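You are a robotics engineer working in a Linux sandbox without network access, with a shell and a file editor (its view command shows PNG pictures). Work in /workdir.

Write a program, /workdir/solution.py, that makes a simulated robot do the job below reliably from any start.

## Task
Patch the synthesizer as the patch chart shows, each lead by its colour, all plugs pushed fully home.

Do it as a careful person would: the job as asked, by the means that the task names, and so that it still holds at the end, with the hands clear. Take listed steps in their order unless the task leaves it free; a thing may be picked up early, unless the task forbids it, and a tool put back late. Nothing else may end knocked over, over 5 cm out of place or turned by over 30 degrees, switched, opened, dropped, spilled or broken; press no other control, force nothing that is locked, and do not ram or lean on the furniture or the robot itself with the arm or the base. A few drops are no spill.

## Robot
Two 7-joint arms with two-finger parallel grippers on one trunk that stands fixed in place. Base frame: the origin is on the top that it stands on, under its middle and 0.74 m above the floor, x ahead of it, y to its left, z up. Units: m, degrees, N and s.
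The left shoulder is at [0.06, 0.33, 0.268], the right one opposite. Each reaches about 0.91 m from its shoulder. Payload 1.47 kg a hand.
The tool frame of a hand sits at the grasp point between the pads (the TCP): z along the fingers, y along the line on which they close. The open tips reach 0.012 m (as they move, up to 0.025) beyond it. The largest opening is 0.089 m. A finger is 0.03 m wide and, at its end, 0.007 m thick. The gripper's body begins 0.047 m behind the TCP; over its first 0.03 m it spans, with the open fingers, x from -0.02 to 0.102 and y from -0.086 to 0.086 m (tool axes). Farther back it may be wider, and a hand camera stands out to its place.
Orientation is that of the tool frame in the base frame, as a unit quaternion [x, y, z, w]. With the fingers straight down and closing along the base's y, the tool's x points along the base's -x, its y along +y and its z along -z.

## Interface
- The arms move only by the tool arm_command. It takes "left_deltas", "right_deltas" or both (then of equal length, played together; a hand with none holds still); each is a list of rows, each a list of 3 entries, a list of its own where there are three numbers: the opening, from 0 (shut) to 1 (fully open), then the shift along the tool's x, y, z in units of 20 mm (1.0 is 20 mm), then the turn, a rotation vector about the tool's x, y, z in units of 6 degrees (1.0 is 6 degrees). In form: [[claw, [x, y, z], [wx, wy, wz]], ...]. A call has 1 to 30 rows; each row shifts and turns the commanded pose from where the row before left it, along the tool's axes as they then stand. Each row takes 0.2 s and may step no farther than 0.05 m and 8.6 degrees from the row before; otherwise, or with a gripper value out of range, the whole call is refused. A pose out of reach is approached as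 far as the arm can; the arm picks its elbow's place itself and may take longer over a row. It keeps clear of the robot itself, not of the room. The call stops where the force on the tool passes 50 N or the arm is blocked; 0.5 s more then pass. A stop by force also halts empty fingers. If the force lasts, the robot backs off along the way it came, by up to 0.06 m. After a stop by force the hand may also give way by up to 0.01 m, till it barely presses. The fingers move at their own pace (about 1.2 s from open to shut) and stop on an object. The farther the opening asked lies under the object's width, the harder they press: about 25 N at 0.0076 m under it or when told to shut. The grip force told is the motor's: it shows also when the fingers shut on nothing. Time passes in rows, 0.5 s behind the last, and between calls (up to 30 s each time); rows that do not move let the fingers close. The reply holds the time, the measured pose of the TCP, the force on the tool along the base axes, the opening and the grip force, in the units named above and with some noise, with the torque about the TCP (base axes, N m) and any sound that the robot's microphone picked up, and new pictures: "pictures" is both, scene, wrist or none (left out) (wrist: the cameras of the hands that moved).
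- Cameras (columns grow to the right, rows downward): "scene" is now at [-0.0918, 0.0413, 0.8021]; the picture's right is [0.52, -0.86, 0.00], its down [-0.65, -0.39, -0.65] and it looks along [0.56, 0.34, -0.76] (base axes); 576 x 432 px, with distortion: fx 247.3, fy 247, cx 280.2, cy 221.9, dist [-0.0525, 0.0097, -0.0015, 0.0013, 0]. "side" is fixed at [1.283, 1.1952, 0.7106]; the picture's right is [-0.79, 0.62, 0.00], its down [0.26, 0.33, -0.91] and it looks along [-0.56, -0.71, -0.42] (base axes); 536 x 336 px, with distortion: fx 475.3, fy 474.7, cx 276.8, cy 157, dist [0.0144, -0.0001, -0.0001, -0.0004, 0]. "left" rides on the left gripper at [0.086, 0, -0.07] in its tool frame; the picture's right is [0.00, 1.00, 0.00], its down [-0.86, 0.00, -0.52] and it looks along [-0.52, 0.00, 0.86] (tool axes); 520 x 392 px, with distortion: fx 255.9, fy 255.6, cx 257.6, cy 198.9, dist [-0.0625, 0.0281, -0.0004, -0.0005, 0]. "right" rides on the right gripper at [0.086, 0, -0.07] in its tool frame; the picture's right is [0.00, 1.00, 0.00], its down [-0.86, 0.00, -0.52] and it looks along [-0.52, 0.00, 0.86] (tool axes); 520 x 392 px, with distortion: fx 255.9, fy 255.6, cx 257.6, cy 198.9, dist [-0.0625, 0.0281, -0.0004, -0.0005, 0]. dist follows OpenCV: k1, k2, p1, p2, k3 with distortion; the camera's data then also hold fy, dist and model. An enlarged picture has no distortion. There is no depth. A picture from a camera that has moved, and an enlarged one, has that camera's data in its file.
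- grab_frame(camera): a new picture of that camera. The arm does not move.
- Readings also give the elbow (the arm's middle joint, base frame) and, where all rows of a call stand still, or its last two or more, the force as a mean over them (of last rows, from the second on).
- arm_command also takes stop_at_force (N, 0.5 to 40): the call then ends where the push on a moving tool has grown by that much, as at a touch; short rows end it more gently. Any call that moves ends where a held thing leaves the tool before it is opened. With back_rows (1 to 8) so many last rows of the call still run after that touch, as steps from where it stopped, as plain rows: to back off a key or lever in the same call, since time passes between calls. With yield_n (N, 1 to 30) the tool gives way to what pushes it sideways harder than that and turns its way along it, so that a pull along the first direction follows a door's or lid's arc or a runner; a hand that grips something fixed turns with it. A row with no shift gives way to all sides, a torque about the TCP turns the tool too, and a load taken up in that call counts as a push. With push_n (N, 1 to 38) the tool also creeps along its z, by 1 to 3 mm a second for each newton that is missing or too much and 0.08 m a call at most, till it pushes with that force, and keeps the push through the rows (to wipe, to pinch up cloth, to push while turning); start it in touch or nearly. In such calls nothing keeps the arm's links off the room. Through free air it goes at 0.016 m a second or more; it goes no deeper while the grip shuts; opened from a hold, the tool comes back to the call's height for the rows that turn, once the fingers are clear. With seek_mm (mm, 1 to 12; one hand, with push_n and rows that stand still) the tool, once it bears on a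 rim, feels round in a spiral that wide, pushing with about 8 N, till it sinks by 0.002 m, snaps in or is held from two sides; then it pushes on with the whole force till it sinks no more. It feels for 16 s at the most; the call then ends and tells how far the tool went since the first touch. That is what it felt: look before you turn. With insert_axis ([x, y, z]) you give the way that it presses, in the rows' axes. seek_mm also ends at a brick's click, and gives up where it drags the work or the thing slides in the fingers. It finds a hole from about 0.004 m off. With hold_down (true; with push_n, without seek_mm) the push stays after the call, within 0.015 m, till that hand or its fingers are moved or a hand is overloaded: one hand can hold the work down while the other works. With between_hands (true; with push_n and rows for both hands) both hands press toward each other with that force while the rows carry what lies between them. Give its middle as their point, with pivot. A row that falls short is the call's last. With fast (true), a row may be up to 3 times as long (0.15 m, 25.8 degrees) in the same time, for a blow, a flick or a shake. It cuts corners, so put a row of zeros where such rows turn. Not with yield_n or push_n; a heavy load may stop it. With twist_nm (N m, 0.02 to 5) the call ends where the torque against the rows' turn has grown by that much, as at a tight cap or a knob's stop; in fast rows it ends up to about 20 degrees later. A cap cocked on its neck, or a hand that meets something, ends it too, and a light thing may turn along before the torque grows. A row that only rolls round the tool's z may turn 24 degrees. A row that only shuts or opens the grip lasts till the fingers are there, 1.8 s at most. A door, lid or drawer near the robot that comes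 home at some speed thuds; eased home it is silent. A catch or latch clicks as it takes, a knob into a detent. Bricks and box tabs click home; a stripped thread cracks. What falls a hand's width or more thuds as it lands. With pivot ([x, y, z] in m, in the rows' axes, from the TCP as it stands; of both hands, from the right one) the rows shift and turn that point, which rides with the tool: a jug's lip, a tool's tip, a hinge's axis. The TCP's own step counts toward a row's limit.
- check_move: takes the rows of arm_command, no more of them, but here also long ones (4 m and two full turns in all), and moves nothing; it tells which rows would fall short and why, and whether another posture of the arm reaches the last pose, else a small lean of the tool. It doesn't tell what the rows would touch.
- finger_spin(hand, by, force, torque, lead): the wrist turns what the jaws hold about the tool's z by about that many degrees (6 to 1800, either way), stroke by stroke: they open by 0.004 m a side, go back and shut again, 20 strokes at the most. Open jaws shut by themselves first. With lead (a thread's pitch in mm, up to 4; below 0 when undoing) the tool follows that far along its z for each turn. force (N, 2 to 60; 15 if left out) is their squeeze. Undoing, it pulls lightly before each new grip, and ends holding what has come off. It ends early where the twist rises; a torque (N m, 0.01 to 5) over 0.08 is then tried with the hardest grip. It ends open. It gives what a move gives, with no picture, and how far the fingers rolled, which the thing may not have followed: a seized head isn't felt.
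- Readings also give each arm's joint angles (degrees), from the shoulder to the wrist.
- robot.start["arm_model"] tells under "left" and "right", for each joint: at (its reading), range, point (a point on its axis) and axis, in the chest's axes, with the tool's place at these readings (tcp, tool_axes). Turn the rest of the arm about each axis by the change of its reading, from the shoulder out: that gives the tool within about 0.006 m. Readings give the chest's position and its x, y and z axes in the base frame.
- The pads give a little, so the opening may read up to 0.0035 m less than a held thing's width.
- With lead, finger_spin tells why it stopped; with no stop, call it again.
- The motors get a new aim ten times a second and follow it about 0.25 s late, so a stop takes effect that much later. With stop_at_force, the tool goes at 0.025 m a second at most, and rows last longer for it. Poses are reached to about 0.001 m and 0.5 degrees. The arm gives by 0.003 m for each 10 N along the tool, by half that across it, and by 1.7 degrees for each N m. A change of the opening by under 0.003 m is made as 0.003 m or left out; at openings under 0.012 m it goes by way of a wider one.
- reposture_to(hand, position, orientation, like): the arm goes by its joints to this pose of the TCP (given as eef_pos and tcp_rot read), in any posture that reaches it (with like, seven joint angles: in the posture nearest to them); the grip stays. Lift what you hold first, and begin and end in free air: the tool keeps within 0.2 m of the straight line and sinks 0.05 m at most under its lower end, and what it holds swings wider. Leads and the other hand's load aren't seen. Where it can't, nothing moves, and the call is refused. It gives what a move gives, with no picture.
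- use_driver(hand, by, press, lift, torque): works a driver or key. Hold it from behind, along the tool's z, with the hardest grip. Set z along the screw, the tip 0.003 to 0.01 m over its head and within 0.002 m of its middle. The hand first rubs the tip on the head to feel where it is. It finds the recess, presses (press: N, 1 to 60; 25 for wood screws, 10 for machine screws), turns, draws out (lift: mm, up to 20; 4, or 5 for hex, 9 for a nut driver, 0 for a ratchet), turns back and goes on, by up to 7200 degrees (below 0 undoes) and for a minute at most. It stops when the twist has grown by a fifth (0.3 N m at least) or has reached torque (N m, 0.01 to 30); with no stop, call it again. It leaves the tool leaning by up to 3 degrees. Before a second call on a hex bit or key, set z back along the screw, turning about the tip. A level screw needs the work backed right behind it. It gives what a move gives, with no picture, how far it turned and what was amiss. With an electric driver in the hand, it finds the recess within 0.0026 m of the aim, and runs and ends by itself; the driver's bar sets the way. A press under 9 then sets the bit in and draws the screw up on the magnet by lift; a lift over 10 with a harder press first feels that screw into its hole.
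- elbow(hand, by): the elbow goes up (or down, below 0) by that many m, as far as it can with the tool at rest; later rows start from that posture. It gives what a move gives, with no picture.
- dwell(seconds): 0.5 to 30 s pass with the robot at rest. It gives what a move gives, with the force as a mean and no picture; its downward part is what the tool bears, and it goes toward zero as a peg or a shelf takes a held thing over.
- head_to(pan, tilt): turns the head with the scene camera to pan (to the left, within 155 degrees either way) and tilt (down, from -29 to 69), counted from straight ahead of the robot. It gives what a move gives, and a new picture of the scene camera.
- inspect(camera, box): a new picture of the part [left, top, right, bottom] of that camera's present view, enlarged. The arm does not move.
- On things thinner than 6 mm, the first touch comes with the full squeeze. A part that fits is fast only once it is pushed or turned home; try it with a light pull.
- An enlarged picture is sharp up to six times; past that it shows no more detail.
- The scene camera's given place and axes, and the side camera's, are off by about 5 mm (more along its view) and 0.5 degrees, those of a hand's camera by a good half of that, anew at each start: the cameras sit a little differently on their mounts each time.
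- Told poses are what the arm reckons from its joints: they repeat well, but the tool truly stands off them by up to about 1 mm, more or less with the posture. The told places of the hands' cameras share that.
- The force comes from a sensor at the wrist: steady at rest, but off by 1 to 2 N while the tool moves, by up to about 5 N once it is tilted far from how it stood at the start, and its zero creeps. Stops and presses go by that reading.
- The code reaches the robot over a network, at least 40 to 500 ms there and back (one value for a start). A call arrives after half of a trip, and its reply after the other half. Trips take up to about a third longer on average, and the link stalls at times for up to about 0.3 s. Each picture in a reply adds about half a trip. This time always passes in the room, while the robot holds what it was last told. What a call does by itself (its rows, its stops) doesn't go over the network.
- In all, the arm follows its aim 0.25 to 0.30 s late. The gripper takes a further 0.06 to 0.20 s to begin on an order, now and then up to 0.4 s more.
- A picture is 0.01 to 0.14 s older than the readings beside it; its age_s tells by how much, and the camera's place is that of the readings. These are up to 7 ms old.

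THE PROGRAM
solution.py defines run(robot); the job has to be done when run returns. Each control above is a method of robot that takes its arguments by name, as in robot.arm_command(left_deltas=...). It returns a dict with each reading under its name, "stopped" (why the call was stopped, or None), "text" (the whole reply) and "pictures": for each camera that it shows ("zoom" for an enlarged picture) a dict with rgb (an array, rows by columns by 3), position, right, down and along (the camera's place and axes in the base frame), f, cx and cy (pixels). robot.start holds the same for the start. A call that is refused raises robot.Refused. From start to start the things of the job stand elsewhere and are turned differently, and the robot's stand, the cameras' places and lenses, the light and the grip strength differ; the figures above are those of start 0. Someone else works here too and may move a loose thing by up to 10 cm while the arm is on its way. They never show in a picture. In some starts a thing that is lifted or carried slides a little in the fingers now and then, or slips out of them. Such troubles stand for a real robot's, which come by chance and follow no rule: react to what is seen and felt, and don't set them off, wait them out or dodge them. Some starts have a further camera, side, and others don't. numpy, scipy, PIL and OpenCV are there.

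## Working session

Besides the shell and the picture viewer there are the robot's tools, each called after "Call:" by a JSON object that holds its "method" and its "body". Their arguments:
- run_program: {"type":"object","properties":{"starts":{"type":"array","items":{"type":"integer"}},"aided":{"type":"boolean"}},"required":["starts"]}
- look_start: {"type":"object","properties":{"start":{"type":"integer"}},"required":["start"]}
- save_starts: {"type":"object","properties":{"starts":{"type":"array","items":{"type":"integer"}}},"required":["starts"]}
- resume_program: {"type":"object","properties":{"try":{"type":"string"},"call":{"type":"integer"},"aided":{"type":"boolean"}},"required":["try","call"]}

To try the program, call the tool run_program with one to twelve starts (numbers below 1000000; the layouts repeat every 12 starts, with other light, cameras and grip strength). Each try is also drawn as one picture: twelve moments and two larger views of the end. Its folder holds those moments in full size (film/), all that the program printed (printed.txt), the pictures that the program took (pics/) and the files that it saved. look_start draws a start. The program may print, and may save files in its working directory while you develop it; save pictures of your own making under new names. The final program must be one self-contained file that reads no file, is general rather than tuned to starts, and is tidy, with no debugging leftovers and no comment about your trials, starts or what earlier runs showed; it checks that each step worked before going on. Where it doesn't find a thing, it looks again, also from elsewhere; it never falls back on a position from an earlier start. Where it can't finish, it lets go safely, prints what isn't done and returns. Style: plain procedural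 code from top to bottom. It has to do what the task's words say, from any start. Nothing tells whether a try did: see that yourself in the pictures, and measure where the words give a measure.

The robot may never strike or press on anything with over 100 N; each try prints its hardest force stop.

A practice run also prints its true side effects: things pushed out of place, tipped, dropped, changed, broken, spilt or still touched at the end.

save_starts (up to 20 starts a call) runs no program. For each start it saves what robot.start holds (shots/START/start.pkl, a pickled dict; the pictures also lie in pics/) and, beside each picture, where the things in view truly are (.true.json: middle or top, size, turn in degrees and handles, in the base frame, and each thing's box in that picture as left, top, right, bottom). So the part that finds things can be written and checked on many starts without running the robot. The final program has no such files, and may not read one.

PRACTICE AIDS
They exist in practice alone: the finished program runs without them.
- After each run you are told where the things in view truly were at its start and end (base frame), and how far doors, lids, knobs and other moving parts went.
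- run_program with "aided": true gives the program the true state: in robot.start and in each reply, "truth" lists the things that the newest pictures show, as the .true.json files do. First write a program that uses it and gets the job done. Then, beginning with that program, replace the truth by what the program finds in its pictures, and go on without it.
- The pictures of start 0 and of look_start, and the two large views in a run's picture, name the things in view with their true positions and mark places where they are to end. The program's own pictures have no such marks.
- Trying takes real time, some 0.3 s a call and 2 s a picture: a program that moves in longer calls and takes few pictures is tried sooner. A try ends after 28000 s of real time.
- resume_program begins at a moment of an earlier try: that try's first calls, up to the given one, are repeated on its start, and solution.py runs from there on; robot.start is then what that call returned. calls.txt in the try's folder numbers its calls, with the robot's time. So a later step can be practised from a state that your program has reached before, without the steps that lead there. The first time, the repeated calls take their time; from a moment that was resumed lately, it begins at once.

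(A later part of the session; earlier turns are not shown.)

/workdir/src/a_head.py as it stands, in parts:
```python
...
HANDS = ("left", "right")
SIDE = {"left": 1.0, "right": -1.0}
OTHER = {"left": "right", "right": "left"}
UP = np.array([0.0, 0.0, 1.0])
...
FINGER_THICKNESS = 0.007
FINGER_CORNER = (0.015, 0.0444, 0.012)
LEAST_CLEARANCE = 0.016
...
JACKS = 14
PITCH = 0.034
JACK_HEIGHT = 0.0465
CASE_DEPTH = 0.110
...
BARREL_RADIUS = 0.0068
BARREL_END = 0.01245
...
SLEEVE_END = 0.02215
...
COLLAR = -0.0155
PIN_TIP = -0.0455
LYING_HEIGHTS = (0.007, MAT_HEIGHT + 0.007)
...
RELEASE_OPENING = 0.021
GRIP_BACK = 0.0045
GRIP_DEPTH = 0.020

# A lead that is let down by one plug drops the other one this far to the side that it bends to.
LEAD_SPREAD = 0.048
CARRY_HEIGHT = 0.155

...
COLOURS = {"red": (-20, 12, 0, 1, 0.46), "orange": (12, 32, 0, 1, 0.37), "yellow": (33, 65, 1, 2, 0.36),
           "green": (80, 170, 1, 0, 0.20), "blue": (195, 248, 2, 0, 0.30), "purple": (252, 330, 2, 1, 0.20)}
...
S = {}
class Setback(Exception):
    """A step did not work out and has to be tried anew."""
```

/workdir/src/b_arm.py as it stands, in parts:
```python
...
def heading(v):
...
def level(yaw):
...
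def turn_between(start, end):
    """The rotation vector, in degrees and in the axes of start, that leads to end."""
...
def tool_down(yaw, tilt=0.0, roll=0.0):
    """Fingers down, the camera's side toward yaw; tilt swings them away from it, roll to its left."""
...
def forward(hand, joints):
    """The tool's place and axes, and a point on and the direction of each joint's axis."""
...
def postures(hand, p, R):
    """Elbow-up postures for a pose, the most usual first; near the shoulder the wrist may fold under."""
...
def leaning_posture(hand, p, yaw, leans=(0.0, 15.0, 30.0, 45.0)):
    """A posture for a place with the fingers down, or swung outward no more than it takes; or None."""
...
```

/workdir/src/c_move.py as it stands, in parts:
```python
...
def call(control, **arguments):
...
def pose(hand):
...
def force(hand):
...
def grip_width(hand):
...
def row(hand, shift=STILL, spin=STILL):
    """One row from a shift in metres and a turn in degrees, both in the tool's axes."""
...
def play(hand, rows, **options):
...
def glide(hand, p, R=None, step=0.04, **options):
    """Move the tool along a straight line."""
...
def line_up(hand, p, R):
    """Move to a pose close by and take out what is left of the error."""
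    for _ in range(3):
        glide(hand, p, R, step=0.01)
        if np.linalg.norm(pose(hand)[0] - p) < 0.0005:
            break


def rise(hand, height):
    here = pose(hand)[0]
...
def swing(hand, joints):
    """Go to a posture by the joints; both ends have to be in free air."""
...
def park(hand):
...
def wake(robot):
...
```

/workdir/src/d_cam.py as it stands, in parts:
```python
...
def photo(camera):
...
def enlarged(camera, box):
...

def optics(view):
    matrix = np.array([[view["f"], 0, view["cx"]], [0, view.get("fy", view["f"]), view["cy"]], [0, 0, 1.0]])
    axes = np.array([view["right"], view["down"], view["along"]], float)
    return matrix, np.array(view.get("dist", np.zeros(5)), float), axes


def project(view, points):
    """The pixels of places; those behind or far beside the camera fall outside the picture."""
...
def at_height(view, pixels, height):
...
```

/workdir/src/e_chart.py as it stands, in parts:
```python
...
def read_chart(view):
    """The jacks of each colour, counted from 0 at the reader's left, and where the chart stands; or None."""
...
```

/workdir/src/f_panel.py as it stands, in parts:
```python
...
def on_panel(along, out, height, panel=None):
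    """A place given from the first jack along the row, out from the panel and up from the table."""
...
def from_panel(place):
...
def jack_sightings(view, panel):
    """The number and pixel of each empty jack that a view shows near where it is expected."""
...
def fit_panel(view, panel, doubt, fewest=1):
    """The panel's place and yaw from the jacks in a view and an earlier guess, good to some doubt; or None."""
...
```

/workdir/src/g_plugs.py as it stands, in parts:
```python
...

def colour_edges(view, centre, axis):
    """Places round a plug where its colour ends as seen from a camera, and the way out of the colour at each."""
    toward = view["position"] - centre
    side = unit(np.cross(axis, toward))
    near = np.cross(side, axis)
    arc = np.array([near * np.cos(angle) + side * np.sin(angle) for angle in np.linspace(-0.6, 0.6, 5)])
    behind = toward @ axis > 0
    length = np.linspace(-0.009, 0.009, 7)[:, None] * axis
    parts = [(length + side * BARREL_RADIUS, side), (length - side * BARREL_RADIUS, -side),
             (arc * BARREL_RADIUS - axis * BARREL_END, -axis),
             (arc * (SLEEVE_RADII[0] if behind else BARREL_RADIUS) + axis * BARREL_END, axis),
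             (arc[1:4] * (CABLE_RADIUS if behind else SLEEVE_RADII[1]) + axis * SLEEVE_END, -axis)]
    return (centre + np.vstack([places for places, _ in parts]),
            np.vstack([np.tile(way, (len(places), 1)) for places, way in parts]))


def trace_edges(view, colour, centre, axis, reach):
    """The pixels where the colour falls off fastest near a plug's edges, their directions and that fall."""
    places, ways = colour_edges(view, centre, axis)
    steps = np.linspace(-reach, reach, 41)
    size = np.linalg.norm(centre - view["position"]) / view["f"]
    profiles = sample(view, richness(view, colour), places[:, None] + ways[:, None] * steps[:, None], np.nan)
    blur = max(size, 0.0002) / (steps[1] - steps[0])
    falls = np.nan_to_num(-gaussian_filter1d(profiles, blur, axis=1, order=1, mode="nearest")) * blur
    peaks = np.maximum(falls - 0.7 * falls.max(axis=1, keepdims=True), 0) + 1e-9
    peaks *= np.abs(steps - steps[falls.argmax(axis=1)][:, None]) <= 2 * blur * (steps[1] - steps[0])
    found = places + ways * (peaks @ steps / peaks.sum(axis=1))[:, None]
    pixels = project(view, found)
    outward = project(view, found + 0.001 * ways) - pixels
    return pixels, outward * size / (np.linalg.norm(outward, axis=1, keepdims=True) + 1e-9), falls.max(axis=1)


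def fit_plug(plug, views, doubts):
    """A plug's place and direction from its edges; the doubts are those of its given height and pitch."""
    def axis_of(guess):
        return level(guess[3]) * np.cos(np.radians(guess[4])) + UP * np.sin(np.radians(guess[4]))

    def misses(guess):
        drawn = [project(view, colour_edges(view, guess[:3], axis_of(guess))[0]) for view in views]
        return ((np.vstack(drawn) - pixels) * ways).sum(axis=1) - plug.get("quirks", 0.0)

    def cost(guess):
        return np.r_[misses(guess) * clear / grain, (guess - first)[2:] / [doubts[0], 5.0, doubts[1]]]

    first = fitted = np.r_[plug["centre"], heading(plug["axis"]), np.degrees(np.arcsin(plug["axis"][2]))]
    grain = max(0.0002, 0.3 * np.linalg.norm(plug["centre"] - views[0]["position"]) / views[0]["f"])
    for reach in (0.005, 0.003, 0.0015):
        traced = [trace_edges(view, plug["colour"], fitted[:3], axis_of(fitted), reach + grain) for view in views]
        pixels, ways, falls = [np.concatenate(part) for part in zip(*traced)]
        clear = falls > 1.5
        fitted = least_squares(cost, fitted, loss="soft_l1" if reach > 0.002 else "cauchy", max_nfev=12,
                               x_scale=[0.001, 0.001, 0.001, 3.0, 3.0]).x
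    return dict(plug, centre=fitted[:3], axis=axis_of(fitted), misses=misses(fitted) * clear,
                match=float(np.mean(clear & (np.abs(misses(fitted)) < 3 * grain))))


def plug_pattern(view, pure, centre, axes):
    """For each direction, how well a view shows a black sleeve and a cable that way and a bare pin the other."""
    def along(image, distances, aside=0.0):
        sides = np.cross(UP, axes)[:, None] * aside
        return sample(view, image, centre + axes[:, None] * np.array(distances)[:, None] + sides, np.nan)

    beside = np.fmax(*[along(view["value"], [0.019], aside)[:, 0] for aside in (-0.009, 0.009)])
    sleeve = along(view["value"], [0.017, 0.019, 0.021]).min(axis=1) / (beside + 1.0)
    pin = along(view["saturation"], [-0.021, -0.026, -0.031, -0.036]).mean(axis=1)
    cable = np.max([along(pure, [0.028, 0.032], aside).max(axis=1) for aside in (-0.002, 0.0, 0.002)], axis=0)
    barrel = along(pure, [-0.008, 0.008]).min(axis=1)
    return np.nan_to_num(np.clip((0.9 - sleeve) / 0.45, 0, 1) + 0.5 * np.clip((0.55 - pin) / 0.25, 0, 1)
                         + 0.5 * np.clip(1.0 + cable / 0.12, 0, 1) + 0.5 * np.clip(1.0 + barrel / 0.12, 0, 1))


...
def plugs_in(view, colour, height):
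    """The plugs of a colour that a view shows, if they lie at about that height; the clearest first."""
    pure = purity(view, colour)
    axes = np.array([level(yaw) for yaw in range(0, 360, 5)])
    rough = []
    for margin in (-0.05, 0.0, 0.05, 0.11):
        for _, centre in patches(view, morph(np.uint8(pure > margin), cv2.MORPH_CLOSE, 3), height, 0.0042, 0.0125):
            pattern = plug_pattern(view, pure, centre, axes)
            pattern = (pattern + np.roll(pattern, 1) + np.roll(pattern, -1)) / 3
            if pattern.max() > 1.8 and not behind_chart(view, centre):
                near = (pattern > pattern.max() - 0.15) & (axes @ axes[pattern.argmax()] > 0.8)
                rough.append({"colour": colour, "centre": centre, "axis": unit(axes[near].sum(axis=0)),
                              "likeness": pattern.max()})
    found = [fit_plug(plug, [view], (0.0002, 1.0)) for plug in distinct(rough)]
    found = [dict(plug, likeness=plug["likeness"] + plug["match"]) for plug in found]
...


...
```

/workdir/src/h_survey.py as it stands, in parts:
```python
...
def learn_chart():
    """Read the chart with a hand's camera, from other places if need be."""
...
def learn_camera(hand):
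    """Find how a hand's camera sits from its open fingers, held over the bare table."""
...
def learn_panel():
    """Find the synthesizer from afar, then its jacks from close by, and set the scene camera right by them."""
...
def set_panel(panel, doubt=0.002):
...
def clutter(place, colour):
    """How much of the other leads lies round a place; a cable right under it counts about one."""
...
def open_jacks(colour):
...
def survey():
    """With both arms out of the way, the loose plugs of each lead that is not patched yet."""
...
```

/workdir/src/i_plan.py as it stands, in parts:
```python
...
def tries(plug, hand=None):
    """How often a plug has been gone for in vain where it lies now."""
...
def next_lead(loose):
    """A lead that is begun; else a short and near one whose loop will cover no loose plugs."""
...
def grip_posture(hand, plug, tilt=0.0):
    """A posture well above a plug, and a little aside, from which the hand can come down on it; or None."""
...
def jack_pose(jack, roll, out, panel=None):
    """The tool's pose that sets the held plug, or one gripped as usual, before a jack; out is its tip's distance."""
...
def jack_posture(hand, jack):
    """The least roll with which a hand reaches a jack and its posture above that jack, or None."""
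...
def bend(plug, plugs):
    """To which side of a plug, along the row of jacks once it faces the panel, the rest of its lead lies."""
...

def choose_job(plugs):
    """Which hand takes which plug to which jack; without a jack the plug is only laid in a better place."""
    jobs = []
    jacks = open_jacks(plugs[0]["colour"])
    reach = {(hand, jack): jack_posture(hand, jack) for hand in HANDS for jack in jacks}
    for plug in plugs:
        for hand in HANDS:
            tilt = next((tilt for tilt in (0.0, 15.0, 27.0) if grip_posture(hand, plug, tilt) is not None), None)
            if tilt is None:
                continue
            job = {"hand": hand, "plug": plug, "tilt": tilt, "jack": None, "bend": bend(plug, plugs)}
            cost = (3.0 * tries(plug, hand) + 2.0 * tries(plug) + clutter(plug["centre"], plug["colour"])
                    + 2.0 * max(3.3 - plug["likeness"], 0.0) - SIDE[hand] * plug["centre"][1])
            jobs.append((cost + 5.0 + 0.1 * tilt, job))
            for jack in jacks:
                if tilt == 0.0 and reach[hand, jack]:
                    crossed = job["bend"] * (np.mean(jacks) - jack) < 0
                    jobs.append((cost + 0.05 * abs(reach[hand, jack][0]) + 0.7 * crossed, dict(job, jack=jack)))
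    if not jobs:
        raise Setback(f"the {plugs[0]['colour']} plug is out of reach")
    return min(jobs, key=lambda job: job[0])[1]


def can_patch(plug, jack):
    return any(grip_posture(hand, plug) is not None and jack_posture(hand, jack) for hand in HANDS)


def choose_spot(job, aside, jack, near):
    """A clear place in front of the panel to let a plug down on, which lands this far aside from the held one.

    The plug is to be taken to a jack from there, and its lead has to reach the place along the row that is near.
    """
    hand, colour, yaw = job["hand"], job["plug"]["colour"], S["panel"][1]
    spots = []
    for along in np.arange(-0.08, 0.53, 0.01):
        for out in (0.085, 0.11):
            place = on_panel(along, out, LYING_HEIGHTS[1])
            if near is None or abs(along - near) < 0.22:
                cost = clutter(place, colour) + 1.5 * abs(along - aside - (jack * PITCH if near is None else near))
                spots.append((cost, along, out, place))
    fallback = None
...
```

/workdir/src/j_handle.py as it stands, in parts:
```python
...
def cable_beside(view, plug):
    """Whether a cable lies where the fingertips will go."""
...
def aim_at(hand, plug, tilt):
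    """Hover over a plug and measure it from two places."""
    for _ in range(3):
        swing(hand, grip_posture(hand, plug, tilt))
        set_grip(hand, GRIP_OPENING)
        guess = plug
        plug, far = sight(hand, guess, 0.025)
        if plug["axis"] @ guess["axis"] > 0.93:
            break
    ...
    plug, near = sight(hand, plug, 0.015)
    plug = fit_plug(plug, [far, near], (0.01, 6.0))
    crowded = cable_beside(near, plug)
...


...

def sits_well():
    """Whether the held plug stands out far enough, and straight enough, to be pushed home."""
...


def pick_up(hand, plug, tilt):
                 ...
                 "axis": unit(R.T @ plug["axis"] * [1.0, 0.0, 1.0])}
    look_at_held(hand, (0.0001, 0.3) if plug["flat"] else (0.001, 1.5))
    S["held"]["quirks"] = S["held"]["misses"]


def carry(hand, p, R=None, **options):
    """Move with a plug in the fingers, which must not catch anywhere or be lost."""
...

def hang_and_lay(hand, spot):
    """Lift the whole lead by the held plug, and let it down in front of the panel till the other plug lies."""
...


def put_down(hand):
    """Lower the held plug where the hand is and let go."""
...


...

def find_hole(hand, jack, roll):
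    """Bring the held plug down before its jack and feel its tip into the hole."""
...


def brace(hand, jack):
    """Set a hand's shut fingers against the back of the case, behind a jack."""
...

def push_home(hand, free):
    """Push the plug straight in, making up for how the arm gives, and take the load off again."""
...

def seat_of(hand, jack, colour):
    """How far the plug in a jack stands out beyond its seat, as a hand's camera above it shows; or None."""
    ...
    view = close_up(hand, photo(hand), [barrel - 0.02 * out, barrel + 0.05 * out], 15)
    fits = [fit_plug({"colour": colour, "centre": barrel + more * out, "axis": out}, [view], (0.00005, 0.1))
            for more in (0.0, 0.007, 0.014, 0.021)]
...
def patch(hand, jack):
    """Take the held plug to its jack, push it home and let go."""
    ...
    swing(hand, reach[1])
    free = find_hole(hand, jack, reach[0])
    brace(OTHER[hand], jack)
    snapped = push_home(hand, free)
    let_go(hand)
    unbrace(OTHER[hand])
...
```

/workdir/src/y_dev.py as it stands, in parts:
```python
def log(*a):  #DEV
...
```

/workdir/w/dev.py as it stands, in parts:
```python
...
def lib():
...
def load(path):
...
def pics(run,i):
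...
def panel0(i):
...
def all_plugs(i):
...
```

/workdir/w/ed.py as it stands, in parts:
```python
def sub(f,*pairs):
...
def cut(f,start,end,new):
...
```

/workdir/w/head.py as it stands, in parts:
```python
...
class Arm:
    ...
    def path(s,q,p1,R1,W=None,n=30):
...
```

```bash
cd /workdir && cat > w/edit1.py <<'EOF'
import sys; sys.path.insert(0,'w')
from ed import sub,cut
sub('a_head.py','JACK_HEIGHT = 0.0465','JACK_HEIGHT = 0.048','(0.015, 0.0444, 0.012)','(0.015, 0.0444, 0.0101)','GRIP_BACK = 0.0045','GRIP_BACK = 0.0055',
 '''# A lead that is let down by one plug drops the other one this far to the side that it bends to.
LEAD_SPREAD = 0.048
CARRY_HEIGHT = 0.155''','''# A lead that hangs by one plug: how far behind the TCP the other one hangs, and the way that lays it down
# stretched out, as distances from the place where that plug comes to lie and heights of the TCP.
HANG_BEHIND = 0.07
LAYING_WAY = ((-0.03, 0.44), (-0.03, 0.39), (0.12, 0.30), (0.22, 0.18))
CARRY_HEIGHT = 0.155''')
sub('c_move.py','''    for _ in range(3):
        glide(hand, p, R, step=0.01)
        if np.linalg.norm(pose(hand)[0] - p) < 0.0005:
            break
''','''    glide(hand, p, R, step=0.01)
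    for _ in range(2):
        miss = pose(hand)[0] - p
        if np.linalg.norm(miss) > 0.0007:
            glide(hand, p + 0.35 * miss, R)
''')
cut('g_plugs.py','def fit_plug','def plug_pattern','''def fit_plug(plug, views, doubts, sides=True):
    """A plug's place and direction from its edges; the doubts are those of its given y, z, yaw and pitch."""
    def axis_of(guess):
        return level(guess[3]) * np.cos(np.radians(guess[4])) + UP * np.sin(np.radians(guess[4]))

    def misses(guess):
        drawn = [project(view, colour_edges(view, guess[:3], axis_of(guess), sides)[0]) for view in views]
        return ((np.vstack(drawn) - pixels) * ways).sum(axis=1)

    def cost(guess):
        return np.r_[misses(guess) * clear / grain, (guess - first)[1:] / doubts]

    first = fitted = np.r_[plug["centre"], heading(plug["axis"]), np.degrees(np.arcsin(plug["axis"][2]))]
    grain = max(0.0002, 0.3 * np.linalg.norm(plug["centre"] - views[0]["position"]) / views[0]["f"])
    for reach in (0.005, 0.003, 0.0015):
        traced = [trace_edges(view, plug["colour"], *colour_edges(view, fitted[:3], axis_of(fitted), sides),
                              reach + grain) for view in views]
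        pixels, ways, falls = [np.concatenate(part) for part in zip(*traced)]
        clear = falls > 1.5
        fitted = least_squares(cost, fitted, loss="soft_l1" if reach > 0.002 else "cauchy", max_nfev=12,
                               x_scale=[0.001, 0.001, 0.001, 3.0, 3.0]).x
    return dict(plug, centre=fitted[:3], axis=axis_of(fitted),
                misses=misses(fitted) * clear,  #DEV
                match=float(np.mean(clear & (np.abs(misses(fitted)) < 3 * grain))))


''')
sub('g_plugs.py','def colour_edges(view, centre, axis):','def colour_edges(view, centre, axis, sides):',
'''    parts = [(length + side * BARREL_RADIUS, side), (length - side * BARREL_RADIUS, -side),
             (arc * BARREL_RADIUS - axis * BARREL_END, -axis),
''','''    parts = [(arc * BARREL_RADIUS - axis * BARREL_END, -axis),
''','''axis * SLEEVE_END, -axis)]
''','''axis * SLEEVE_END, -axis)]
    if sides:
        parts += [(length + side * BARREL_RADIUS, side), (length - side * BARREL_RADIUS, -side)]
''','''def trace_edges(view, colour, centre, axis, reach):''','''def trace_edges(view, colour, places, ways, reach):''',
'''    places, ways = colour_edges(view, centre, axis)
''','','''size = np.linalg.norm(centre - view["position"]) / view["f"]''','''size = np.linalg.norm(places[0] - view["position"]) / view["f"]''',
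'[view], (0.0002, 1.0))','[view], (1.0, 0.0002, 5.0, 1.0))')
sub('d_cam.py','''def optics(view):''','''def from_tool(view, p, R):
    """A view with its camera given in a tool's frame."""
    return dict(view, position=(view["position"] - p) @ R, **{name: view[name] @ R for name in ("right", "down", "along")})


def optics(view):''')
cut('i_plan.py','def choose_job',None,'''def choose_job(plugs):
    """Which hand takes which plug to which jack; without a jack the plug is only laid in a better place."""
    jobs = []
    colour = plugs[0]["colour"]
    jacks = open_jacks(colour)
    reach = {(hand, jack): jack_posture(hand, jack) for hand in HANDS for jack in jacks}
    spots = {key: choose_spot(colour, *key) for key in reach if reach[key] and len(jacks) == 2}
    for plug in plugs:
        for hand in HANDS:
            tilt = next((tilt for tilt in (0.0, 15.0, 27.0) if grip_posture(hand, plug, tilt) is not None), None)
            if tilt is None:
                continue
            job = {"hand": hand, "plug": plug, "tilt": tilt, "jack": None, "way": None}
            cost = (3.0 * tries(plug, hand) + 2.0 * tries(plug) + clutter(plug["centre"], colour)
                    + 2.0 * max(3.3 - plug["likeness"], 0.0) - SIDE[hand] * plug["centre"][1])
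            jobs.append((cost + 7.0 + 0.1 * tilt, job))
            for jack in jacks:
                if tilt == 0.0 and reach[hand, jack] and spots.get((hand, jack), True):
                    trouble, way = spots.get((hand, jack), (0.0, None))
                    crossed = bend(plug, plugs) * (np.mean(jacks) - jack) < 0
                    jobs.append((cost + 0.05 * abs(reach[hand, jack][0]) + 0.7 * crossed + trouble,
                                 dict(job, jack=jack, way=way)))
    if not jobs:
        raise Setback(f"the {colour} plug is out of reach")
    return min(jobs, key=lambda job: job[0])[1]


def can_patch(plug, jack):
    return any(grip_posture(hand, plug) is not None and jack_posture(hand, jack) for hand in HANDS)


def choose_spot(colour, hand, jack):
    """How good the best place is to lay a lead's second plug while the first goes to a jack, and the way; or None."""
    other, yaw = sum(S["jacks"][colour]) - jack, S["panel"][1]
    spots = []
    for along in np.arange(-0.04, JACKS * PITCH + 0.01, 0.02):
        distance = jack * PITCH - along
        for out in (0.10, 0.13):
            if 0.09 < abs(distance) < 0.28:
                crowd = sum(clutter(on_panel(along + aside, out, 0.0), colour) for aside in (-0.03, 0.0, 0.03))
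                crossed = distance * (jack - other) < 0
                spots.append((crowd + 4.0 * abs(abs(distance) - 0.22) + 0.6 * crossed, along, out, np.sign(distance)))
    for cost, along, out, toward in sorted(spots)[:12]:
        way = [on_panel(along + toward * onward, out - HANG_BEHIND, height) for onward, height in LAYING_WAY]
        laid = {"centre": on_panel(along, out, LYING_HEIGHTS[1]), "axis": toward * level(yaw + 90.0)}
        if all(leaning_posture(hand, place, yaw, (0.0, 15.0)) is not None for place in way) and can_patch(laid, other):
            log("spot", colour, hand, jack, along, out, cost)  #DEV
            return cost, way
    return None


''')
cut('j_handle.py','    plug = fit_plug(plug, [far, near]','def sits_well','''    plug = fit_plug(plug, [far, near], (1.0, 0.01, 5.0, 6.0))
    crowded = cable_beside(near, plug)
    log("aim", plug["centre"], heading(plug["axis"]), "pitch", np.degrees(plug["axis"][2]), plug["match"], "crowded" * bool(crowded))  #DEV
    ground = min(LYING_HEIGHTS, key=lambda height: abs(height + 0.001 - plug["centre"][2]))
    if plug["centre"][2] < ground + 0.005:
        plug = dict(plug, axis=level(heading(plug["axis"])))
        for _ in range(2):
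            height = ground + max(BARREL_END * abs(plug["axis"][2]), -PIN_TIP * plug["axis"][2] - 0.0038)
            plug["centre"] = at_height(near, project(near, plug["centre"]), height)[0]
            plug = fit_plug(plug, [near], (1.0, 0.00005, 5.0, 4.0))
        log("rest", plug["centre"], heading(plug["axis"]), "pitch", np.degrees(plug["axis"][2]), plug["match"])  #DEV
    if plug["match"] < 0.6:
        raise Setback(f"the {plug['colour']} plug is not seen clearly")
    return dict(plug, lift=max(ground + 0.0025 - plug["centre"][2], 0.0) if crowded else 0.0)


def look_at_held(hand):
    """Measure how the plug sits in the fingers."""
    held = S["held"]
    if not 0.012 < grip_width(hand) < 0.0155:
        raise Setback(f"the {held['colour']} plug is not in the fingers")
    view = from_tool(enlarged(hand, [170, 205, 346, 337]), *pose(hand))
    plug = fit_plug(held, [view], (0.00001, 0.0002, 0.01, 2.0), sides=False)
    log("held", plug["centre"] * 1e3, np.degrees(plug["axis"][2]), plug["match"], np.abs(plug["misses"]).max() * 1e3, "was", held["centre"] * 1e3, np.degrees(held["axis"][2]))  #DEV
    if plug["match"] < 0.6:
        raise Setback(f"the {held['colour']} plug sits badly in the fingers")
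    S["held"] = plug


''')
sub('j_handle.py','''    look_at_held(hand, (0.0001, 0.3) if plug["flat"] else (0.001, 1.5))
    S["held"]["quirks"] = S["held"]["misses"]
''','''    look_at_held(hand)
''','[view], (0.00005, 0.1))','[view], (1.0, 0.00005, 5.0, 0.1))')
cut('j_handle.py','def hang_and_lay','def put_down','''def hang_and_lay(hand, way):
    """Lift the whole lead by the held plug, and let it down along a way, so that the other plug comes to lie."""
    yaw = S["panel"][1]
    start = pose(hand)[0]
    carry(hand, np.r_[start[:2], 0.22], stop_at_force=7.0)
    stations = [np.r_[start[:2], 0.46], way[0]]
    if from_panel(start)[1] < 0.03:
        stations.insert(1, np.array([way[0][0], start[1], 0.48]))
    for station in stations:
        swing(hand, leaning_posture(hand, station, yaw))
    call("dwell", seconds=2.0)
    photo(hand)  #DEV
    for place in way[1:]:
        carry(hand, *forward(hand, leaning_posture(hand, place, yaw))[:2], step=0.02)
    photo("scene")  #DEV


''')
cut('j_handle.py','def find_hole','def brace','''def track_from_here(hand, free):
    """The line along which the held plug goes in, and the force that the hand reads in free air."""
    p, R = pose(hand)
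    return {"hand": hand, "start": p, "R": R, "free": free, "snapped": False, "push": 0.0,
            "depth": -from_panel(p + R @ (S["held"]["centre"] + PIN_TIP * S["held"]["axis"]))[1]}


def nudge(track, inward):
    """Step along a track, making up for how the arm gives and yielding a little to the sides."""
    hand, out = track["hand"], level(S["panel"][1])
    p, R = pose(hand)
    shift = 0.6 * (track["start"] - p) + 0.00012 * (force(hand) - track["free"])
    shift = shift - (shift @ out + inward) * out
    reply = play(hand, [row(hand, R.T @ shift, 0.8 * turn_between(R, track["R"]))])
    track["depth"] += (p - pose(hand)[0]) @ out
    track["push"] = (force(hand) - track["free"]) @ out
    track["snapped"] |= "snap" in reply["text"]
    log("push", track["depth"] * 1e3, track["push"], (from_panel(pose(hand)[0]) - from_panel(track["start"]))[::2] * 1e3, (force(hand) - track["free"])[1:], force(OTHER[hand]) @ out)  #DEV


def find_hole(hand, jack, roll):
    """Bring the held plug down before its jack and feel its tip into the hole."""
    panel = fit_panel(photo(hand), S["panel"], S["doubt"])
    if panel is not None:
        set_panel(panel)
    carry(hand, *jack_pose(jack, roll, 0.014), stop_at_force=5.0)
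    for higher in (0.0, 0.003, -0.003):
        view = photo(hand)
        panel = fit_panel(view, S["panel"], S["doubt"])
        if panel is None or jack not in jack_sightings(view, panel):
            raise Setback(f"jack {jack + 1} is not seen")
        set_panel(panel)
        look_at_held(hand)
        if not sits_well():
            raise Setback("the plug has slid in the fingers")
        p, R = jack_pose(jack, roll, 0.008, panel)
        p = p + higher * UP
        p = p + S.get("wrong", 0.0) * UP  #DEV
        glide(hand, p, R, step=0.01)
        track = dict(track_from_here(hand, force(hand)), start=p, R=R)
        while track["push"] < 3.5 and track["depth"] < 0.006:
            nudge(track, 0.001 if -0.003 < track["depth"] < 0.003 else 0.002)
        log("HOLE", jack, hand, roll, higher, "depth", track["depth"] * 1e3, track["push"], (from_panel(pose(hand)[0]) - from_panel(p))[::2] * 1e3)  #DEV
        if track["depth"] < 0.005:
            inward = -level(panel[1]) @ pose(hand)[1]
            play(hand, [row(hand)] * 3, push_n=6.0, seek_mm=4.0, insert_axis=[float(v) for v in inward])
            track = track_from_here(hand, track["free"])
            log("SEEK", jack, "depth", track["depth"] * 1e3, (from_panel(pose(hand)[0]) - from_panel(p))[::2] * 1e3, turn_between(R, pose(hand)[1]), force(hand) - track["free"])  #DEV
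        if track["depth"] > 0.004:
            return dict(track, R=R)
        glide(hand, pose(hand)[0] + (0.014 + track["depth"]) * level(panel[1]), R, step=0.005)
    raise Setback(f"the plug does not enter jack {jack + 1}")


''')
cut('j_handle.py','def push_home','def seat_of','''def push_home(track):
    """Push the plug straight in till it snaps home, and take the load off again."""
    pin = COLLAR - PIN_TIP
    for _ in range(45):
        snapped = track["snapped"]
        nudge(track, 0.002 if track["push"] < 8.0 and track["depth"] < pin - 0.012 else 0.0012)
        if snapped or track["push"] > 38.0 or track["depth"] > pin + 0.003:
            break
    log("PUSHED", track["snapped"], (pin - track["depth"]) * 1e3, track["push"])  #DEV
    for _ in range(8):
        if track["push"] > 3.0:
            nudge(track, -0.00022 * track["push"])


''')
sub('j_handle.py','''    free = find_hole(hand, jack, reach[0])
    brace(OTHER[hand], jack)
    snapped = push_home(hand, free)
''','''    track = find_hole(hand, jack, reach[0])
    brace(OTHER[hand], jack)
    push_home(track)
''')
EOF
python3 w/edit1.py && cat > w/x14.py <<'EOF'
def place_next_plug():
    loose = survey()
    colour = next_lead(loose)
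    plugs = loose[colour]
    if not plugs:
        raise Setback(f"no {colour} plug is in sight")
    job = choose_job(plugs)
    hand, plug, jack = job["hand"], job["plug"], job["jack"]
    log("JOB", colour, hand, jack, job["tilt"], bend(plug, plugs), plug["centre"], job["way"] and from_panel(job["way"][0]))
    S["tried"].append((colour, hand, plug["centre"]))
    if jack is None:
        raise Setback("relay")
    pick_up(hand, plug, job["tilt"])
    if job["way"]:
        hang_and_lay(hand, job["way"])
    else:
        carry(hand, np.r_[pose(hand)[0][:2], CARRY_HEIGHT], stop_at_force=7.0)
    S["wrong"] = [0.0, 0.0, 0.003, -0.003][len(S["home"]) % 4] * S["flip"]
    patch(hand, jack)
    S["tried"].pop()


def run(robot):
    wake(robot)
    S["flip"] = 1 if robot.start["head pan, tilt"][0] * 10 % 2 < 1 else -1
    for hand in HANDS:
        park(hand)
    learn_chart()
    for hand in HANDS:
        learn_camera(hand)
    learn_panel()
    try:
        while len(S["home"]) < 5:
            place_next_plug()
    except Setback as setback:
        log("SETBACK", setback)
        print(setback)
        photo("scene")
        return
    survey()
    print(sorted(S["home"]))
EOF
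python3 build.py w/x14.py && cat w/t22.py && python3 -c "
import pickle;st=pickle.load(open('shots/0/start.pkl','rb'));print(list(st), st.get('head pan, tilt'))"
```

```text
1324 lines
import sys,time; sys.path.insert(0,'w')
from dev import *
g=lib(); g['log']=lambda *a: 0; globals().update(g)
for i in range(12):
    st=start(g,i); S.update(home={},tried=[],held=None,clutter={c:np.zeros((0,3)) for c in COLOURS})
    S['now']=dict(st)
    for h in HANDS: S['now'][h+'_joint angles']=next(postures(h,np.array([0.42,0.46*SIDE[h],0.3]),tool_down(0)))
    S['jacks'],S['chart']=read_chart(load(pics(11,108+i)[11])); set_panel(panel0(i))
    loose={c:[dict(colour=c,centre=p,axis=t,likeness=3.5) for k,p,t in all_plugs(i) if k==c] for c in COLOURS}
    out=[]; t0=time.time()
    while loose:
        c=next_lead(loose); j=choose_job(loose.pop(c)); out.append('%s %s %s%s b%d'%(c[:3],j['hand'][0],j['jack'],' t%d'%j['tilt'] if j['tilt'] else '',j['bend']))
    print(i,S['panel'][0][:2].round(3),out,''.join(h[0]+str([abs(int(r[0])) if r else None for r in [jack_posture(h,k) for k in ((0,1,2,3,4) if h=='left' else (8,9,10,11))]]) for h in HANDS),round(time.time()-t0,1))
['stopped', 'text', 'time', 'left_eef_pos', 'left_tcp_rot', 'left_contact_force', 'left_wrist_torque', 'left_grip_width', 'left_finger_force', 'left_joint angles', 'left_elbow', 'right_eef_pos', 'right_tcp_rot', 'right_contact_force', 'right_wrist_torque', 'right_grip_width', 'right_finger_force', 'right_joint angles', 'right_elbow', 'chest position', 'chest axes', 'head pan, tilt', 'pictures', 'arm_model'] [31.2, 49.5]
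```

```bash
cd /workdir && cat > w/t22.py <<'EOF'
import sys,time; sys.path.insert(0,'w')
from dev import *
g=lib(); g['log']=lambda *a: 0; globals().update(g)
def cable(a,b,n=400):
    return a+np.linspace(0,1,n)[:,None]*(b-a)
for i in range(12):
    st=start(g,i); S.update(home={},tried=[],held=None)
    S['now']=dict(st)
    for h in HANDS: S['now'][h+'_joint angles']=next(postures(h,np.array([0.42,0.46*SIDE[h],0.3]),tool_down(0)))
    S['jacks'],S['chart']=read_chart(load(pics(11,108+i)[11])); set_panel(panel0(i))
    loose={c:[dict(colour=c,centre=p,axis=t,likeness=3.5) for k,p,t in all_plugs(i) if k==c] for c in COLOURS}
    S['clutter']={c:np.vstack([np.vstack([cable(p['centre'],p['centre']+0.17*p['axis'],170),cable(p['centre']-0.012*p['axis'],p['centre']+0.012*p['axis'],80)]) for p in loose[c]]) for c in COLOURS}
    out=[]; t0=time.time()
    while loose:
        c=next_lead(loose); P=loose.pop(c); j=choose_job(P)
        w=from_panel(j['way'][0]) if j['way'] else [9,9]; w2=from_panel(j['way'][-1]) if j['way'] else [9,9]
        out.append('%s %s%s%s b%d (%.2f %.2f)'%(c[:3],j['hand'][0],j['jack'],' t%d'%j['tilt'] if j['tilt'] else '',bend(j['plug'],P),w[0]+0.03*np.sign(w2[0]-w[0]),w[1]+0.07))
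        a,b=np.array(S['jacks'][c])*PITCH; far=0.04+(0.32-(b-a))/2
        S['clutter'][c]=np.vstack([cable(on_panel(a,0.04,0),on_panel(a+0.02,far,0),140),cable(on_panel(b,0.04,0),on_panel(b-0.02,far,0),140),cable(on_panel(a,far,0),on_panel(b,far,0),int(1000*(b-a)))])
        for k in S['jacks'][c]: S['home'][k]=c
    print(i,S['panel'][0][:2].round(2),' | '.join(out),round(time.time()-t0,1))
EOF
python3 w/t22.py
```

```text
0 [ 0.45 -0.13] gre l5 b1 (0.40 0.10) | blu l3 b1 (0.32 0.13) | pur l9 b-1 (0.48 0.10) | ora l6 b1 (0.44 0.13) | yel r8 b-1 (0.04 0.13) | red l0 b1 (0.10 0.13) 1.4
1 [ 0.46 -0.22] gre l5 b1 (0.40 0.10) | blu l3 b1 (0.32 0.13) | pur r11 b-1 (0.28 0.13) | ora l6 b1 (0.44 0.13) | yel r8 b-1 (0.04 0.13) | red l0 b1 (0.16 0.13) 1.3
2 [ 0.44 -0.24] gre l5 b1 (0.40 0.10) | blu l3 b1 (0.32 0.13) | pur r11 b-1 (0.28 0.13) | yel r8 b-1 (0.04 0.13) | ora l6 b1 (0.44 0.13) | red l0 b1 (0.18 0.13) 1.0
3 [ 0.44 -0.12] gre l5 b1 (0.40 0.10) | blu l3 b1 (0.32 0.13) | pur l9 b1 (0.48 0.10) | yel r8 b-1 (0.04 0.13) | ora l6 b1 (0.44 0.13) | red l0 b1 (0.10 0.13) 1.1
4 [ 0.45 -0.3 ] gre l5 b1 (0.40 0.10) | blu l3 b1 (0.32 0.13) | pur r9 b1 (0.42 0.10) | yel r8 b-1 (0.04 0.13) | ora l6 b1 (0.44 0.13) | red l2 b-1 (0.28 0.10) 1.1
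5 [ 0.43 -0.12] gre l5 b1 (0.40 0.10) | blu l3 b1 (0.32 0.13) | pur l9 b1 (0.48 0.10) | yel r8 b-1 (0.04 0.13) | ora l6 b1 (0.44 0.13) | red l0 b1 (0.10 0.13) 1.1
6 [ 0.44 -0.11] gre l5 b1 (0.40 0.10) | blu l3 b1 (0.32 0.13) | pur l9 b1 (0.48 0.13) | yel r8 b-1 (0.04 0.13) | ora l6 b1 (0.44 0.13) | red l0 b1 (0.10 0.13) 1.1
7 [ 0.44 -0.23] gre l5 b1 (0.40 0.10) | blu l3 b1 (0.32 0.13) | pur r11 b-1 (0.28 0.13) | yel r8 b-1 (0.04 0.13) | ora l6 b1 (0.44 0.13) | red l0 b1 (0.18 0.13) 1.4
8 [ 0.43 -0.09] gre l5 b1 (0.40 0.10) | blu l3 b1 (0.32 0.13) | pur l9 b1 (0.48 0.10) | ora l6 b1 (0.44 0.13) | yel r8 b-1 (0.04 0.13) | red l2 b-1 (-0.04 0.10) 1.0
9 [ 0.45 -0.1 ] gre l5 b1 (0.40 0.10) | blu l3 b1 (0.32 0.13) | pur l9 b1 (0.48 0.10) | ora l6 b1 (0.44 0.13) | yel r8 b-1 (0.04 0.13) | red l0 b1 (0.10 0.13) 1.1
10 [ 0.45 -0.29] gre l5 b1 (0.40 0.10) | blu l3 b1 (0.32 0.13) | pur r9 b1 (0.40 0.10) | ora l6 b1 (0.44 0.13) | yel r8 b-1 (0.04 0.13) | red l2 b-1 (0.28 0.10) 0.8
11 [ 0.45 -0.23] gre l5 b1 (0.40 0.10) | blu l3 b1 (0.32 0.13) | pur r11 b-1 (0.28 0.13) | yel r8 b-1 (0.04 0.13) | ora l6 b1 (0.44 0.13) | red l0 b1 (0.18 0.13) 1.4
```

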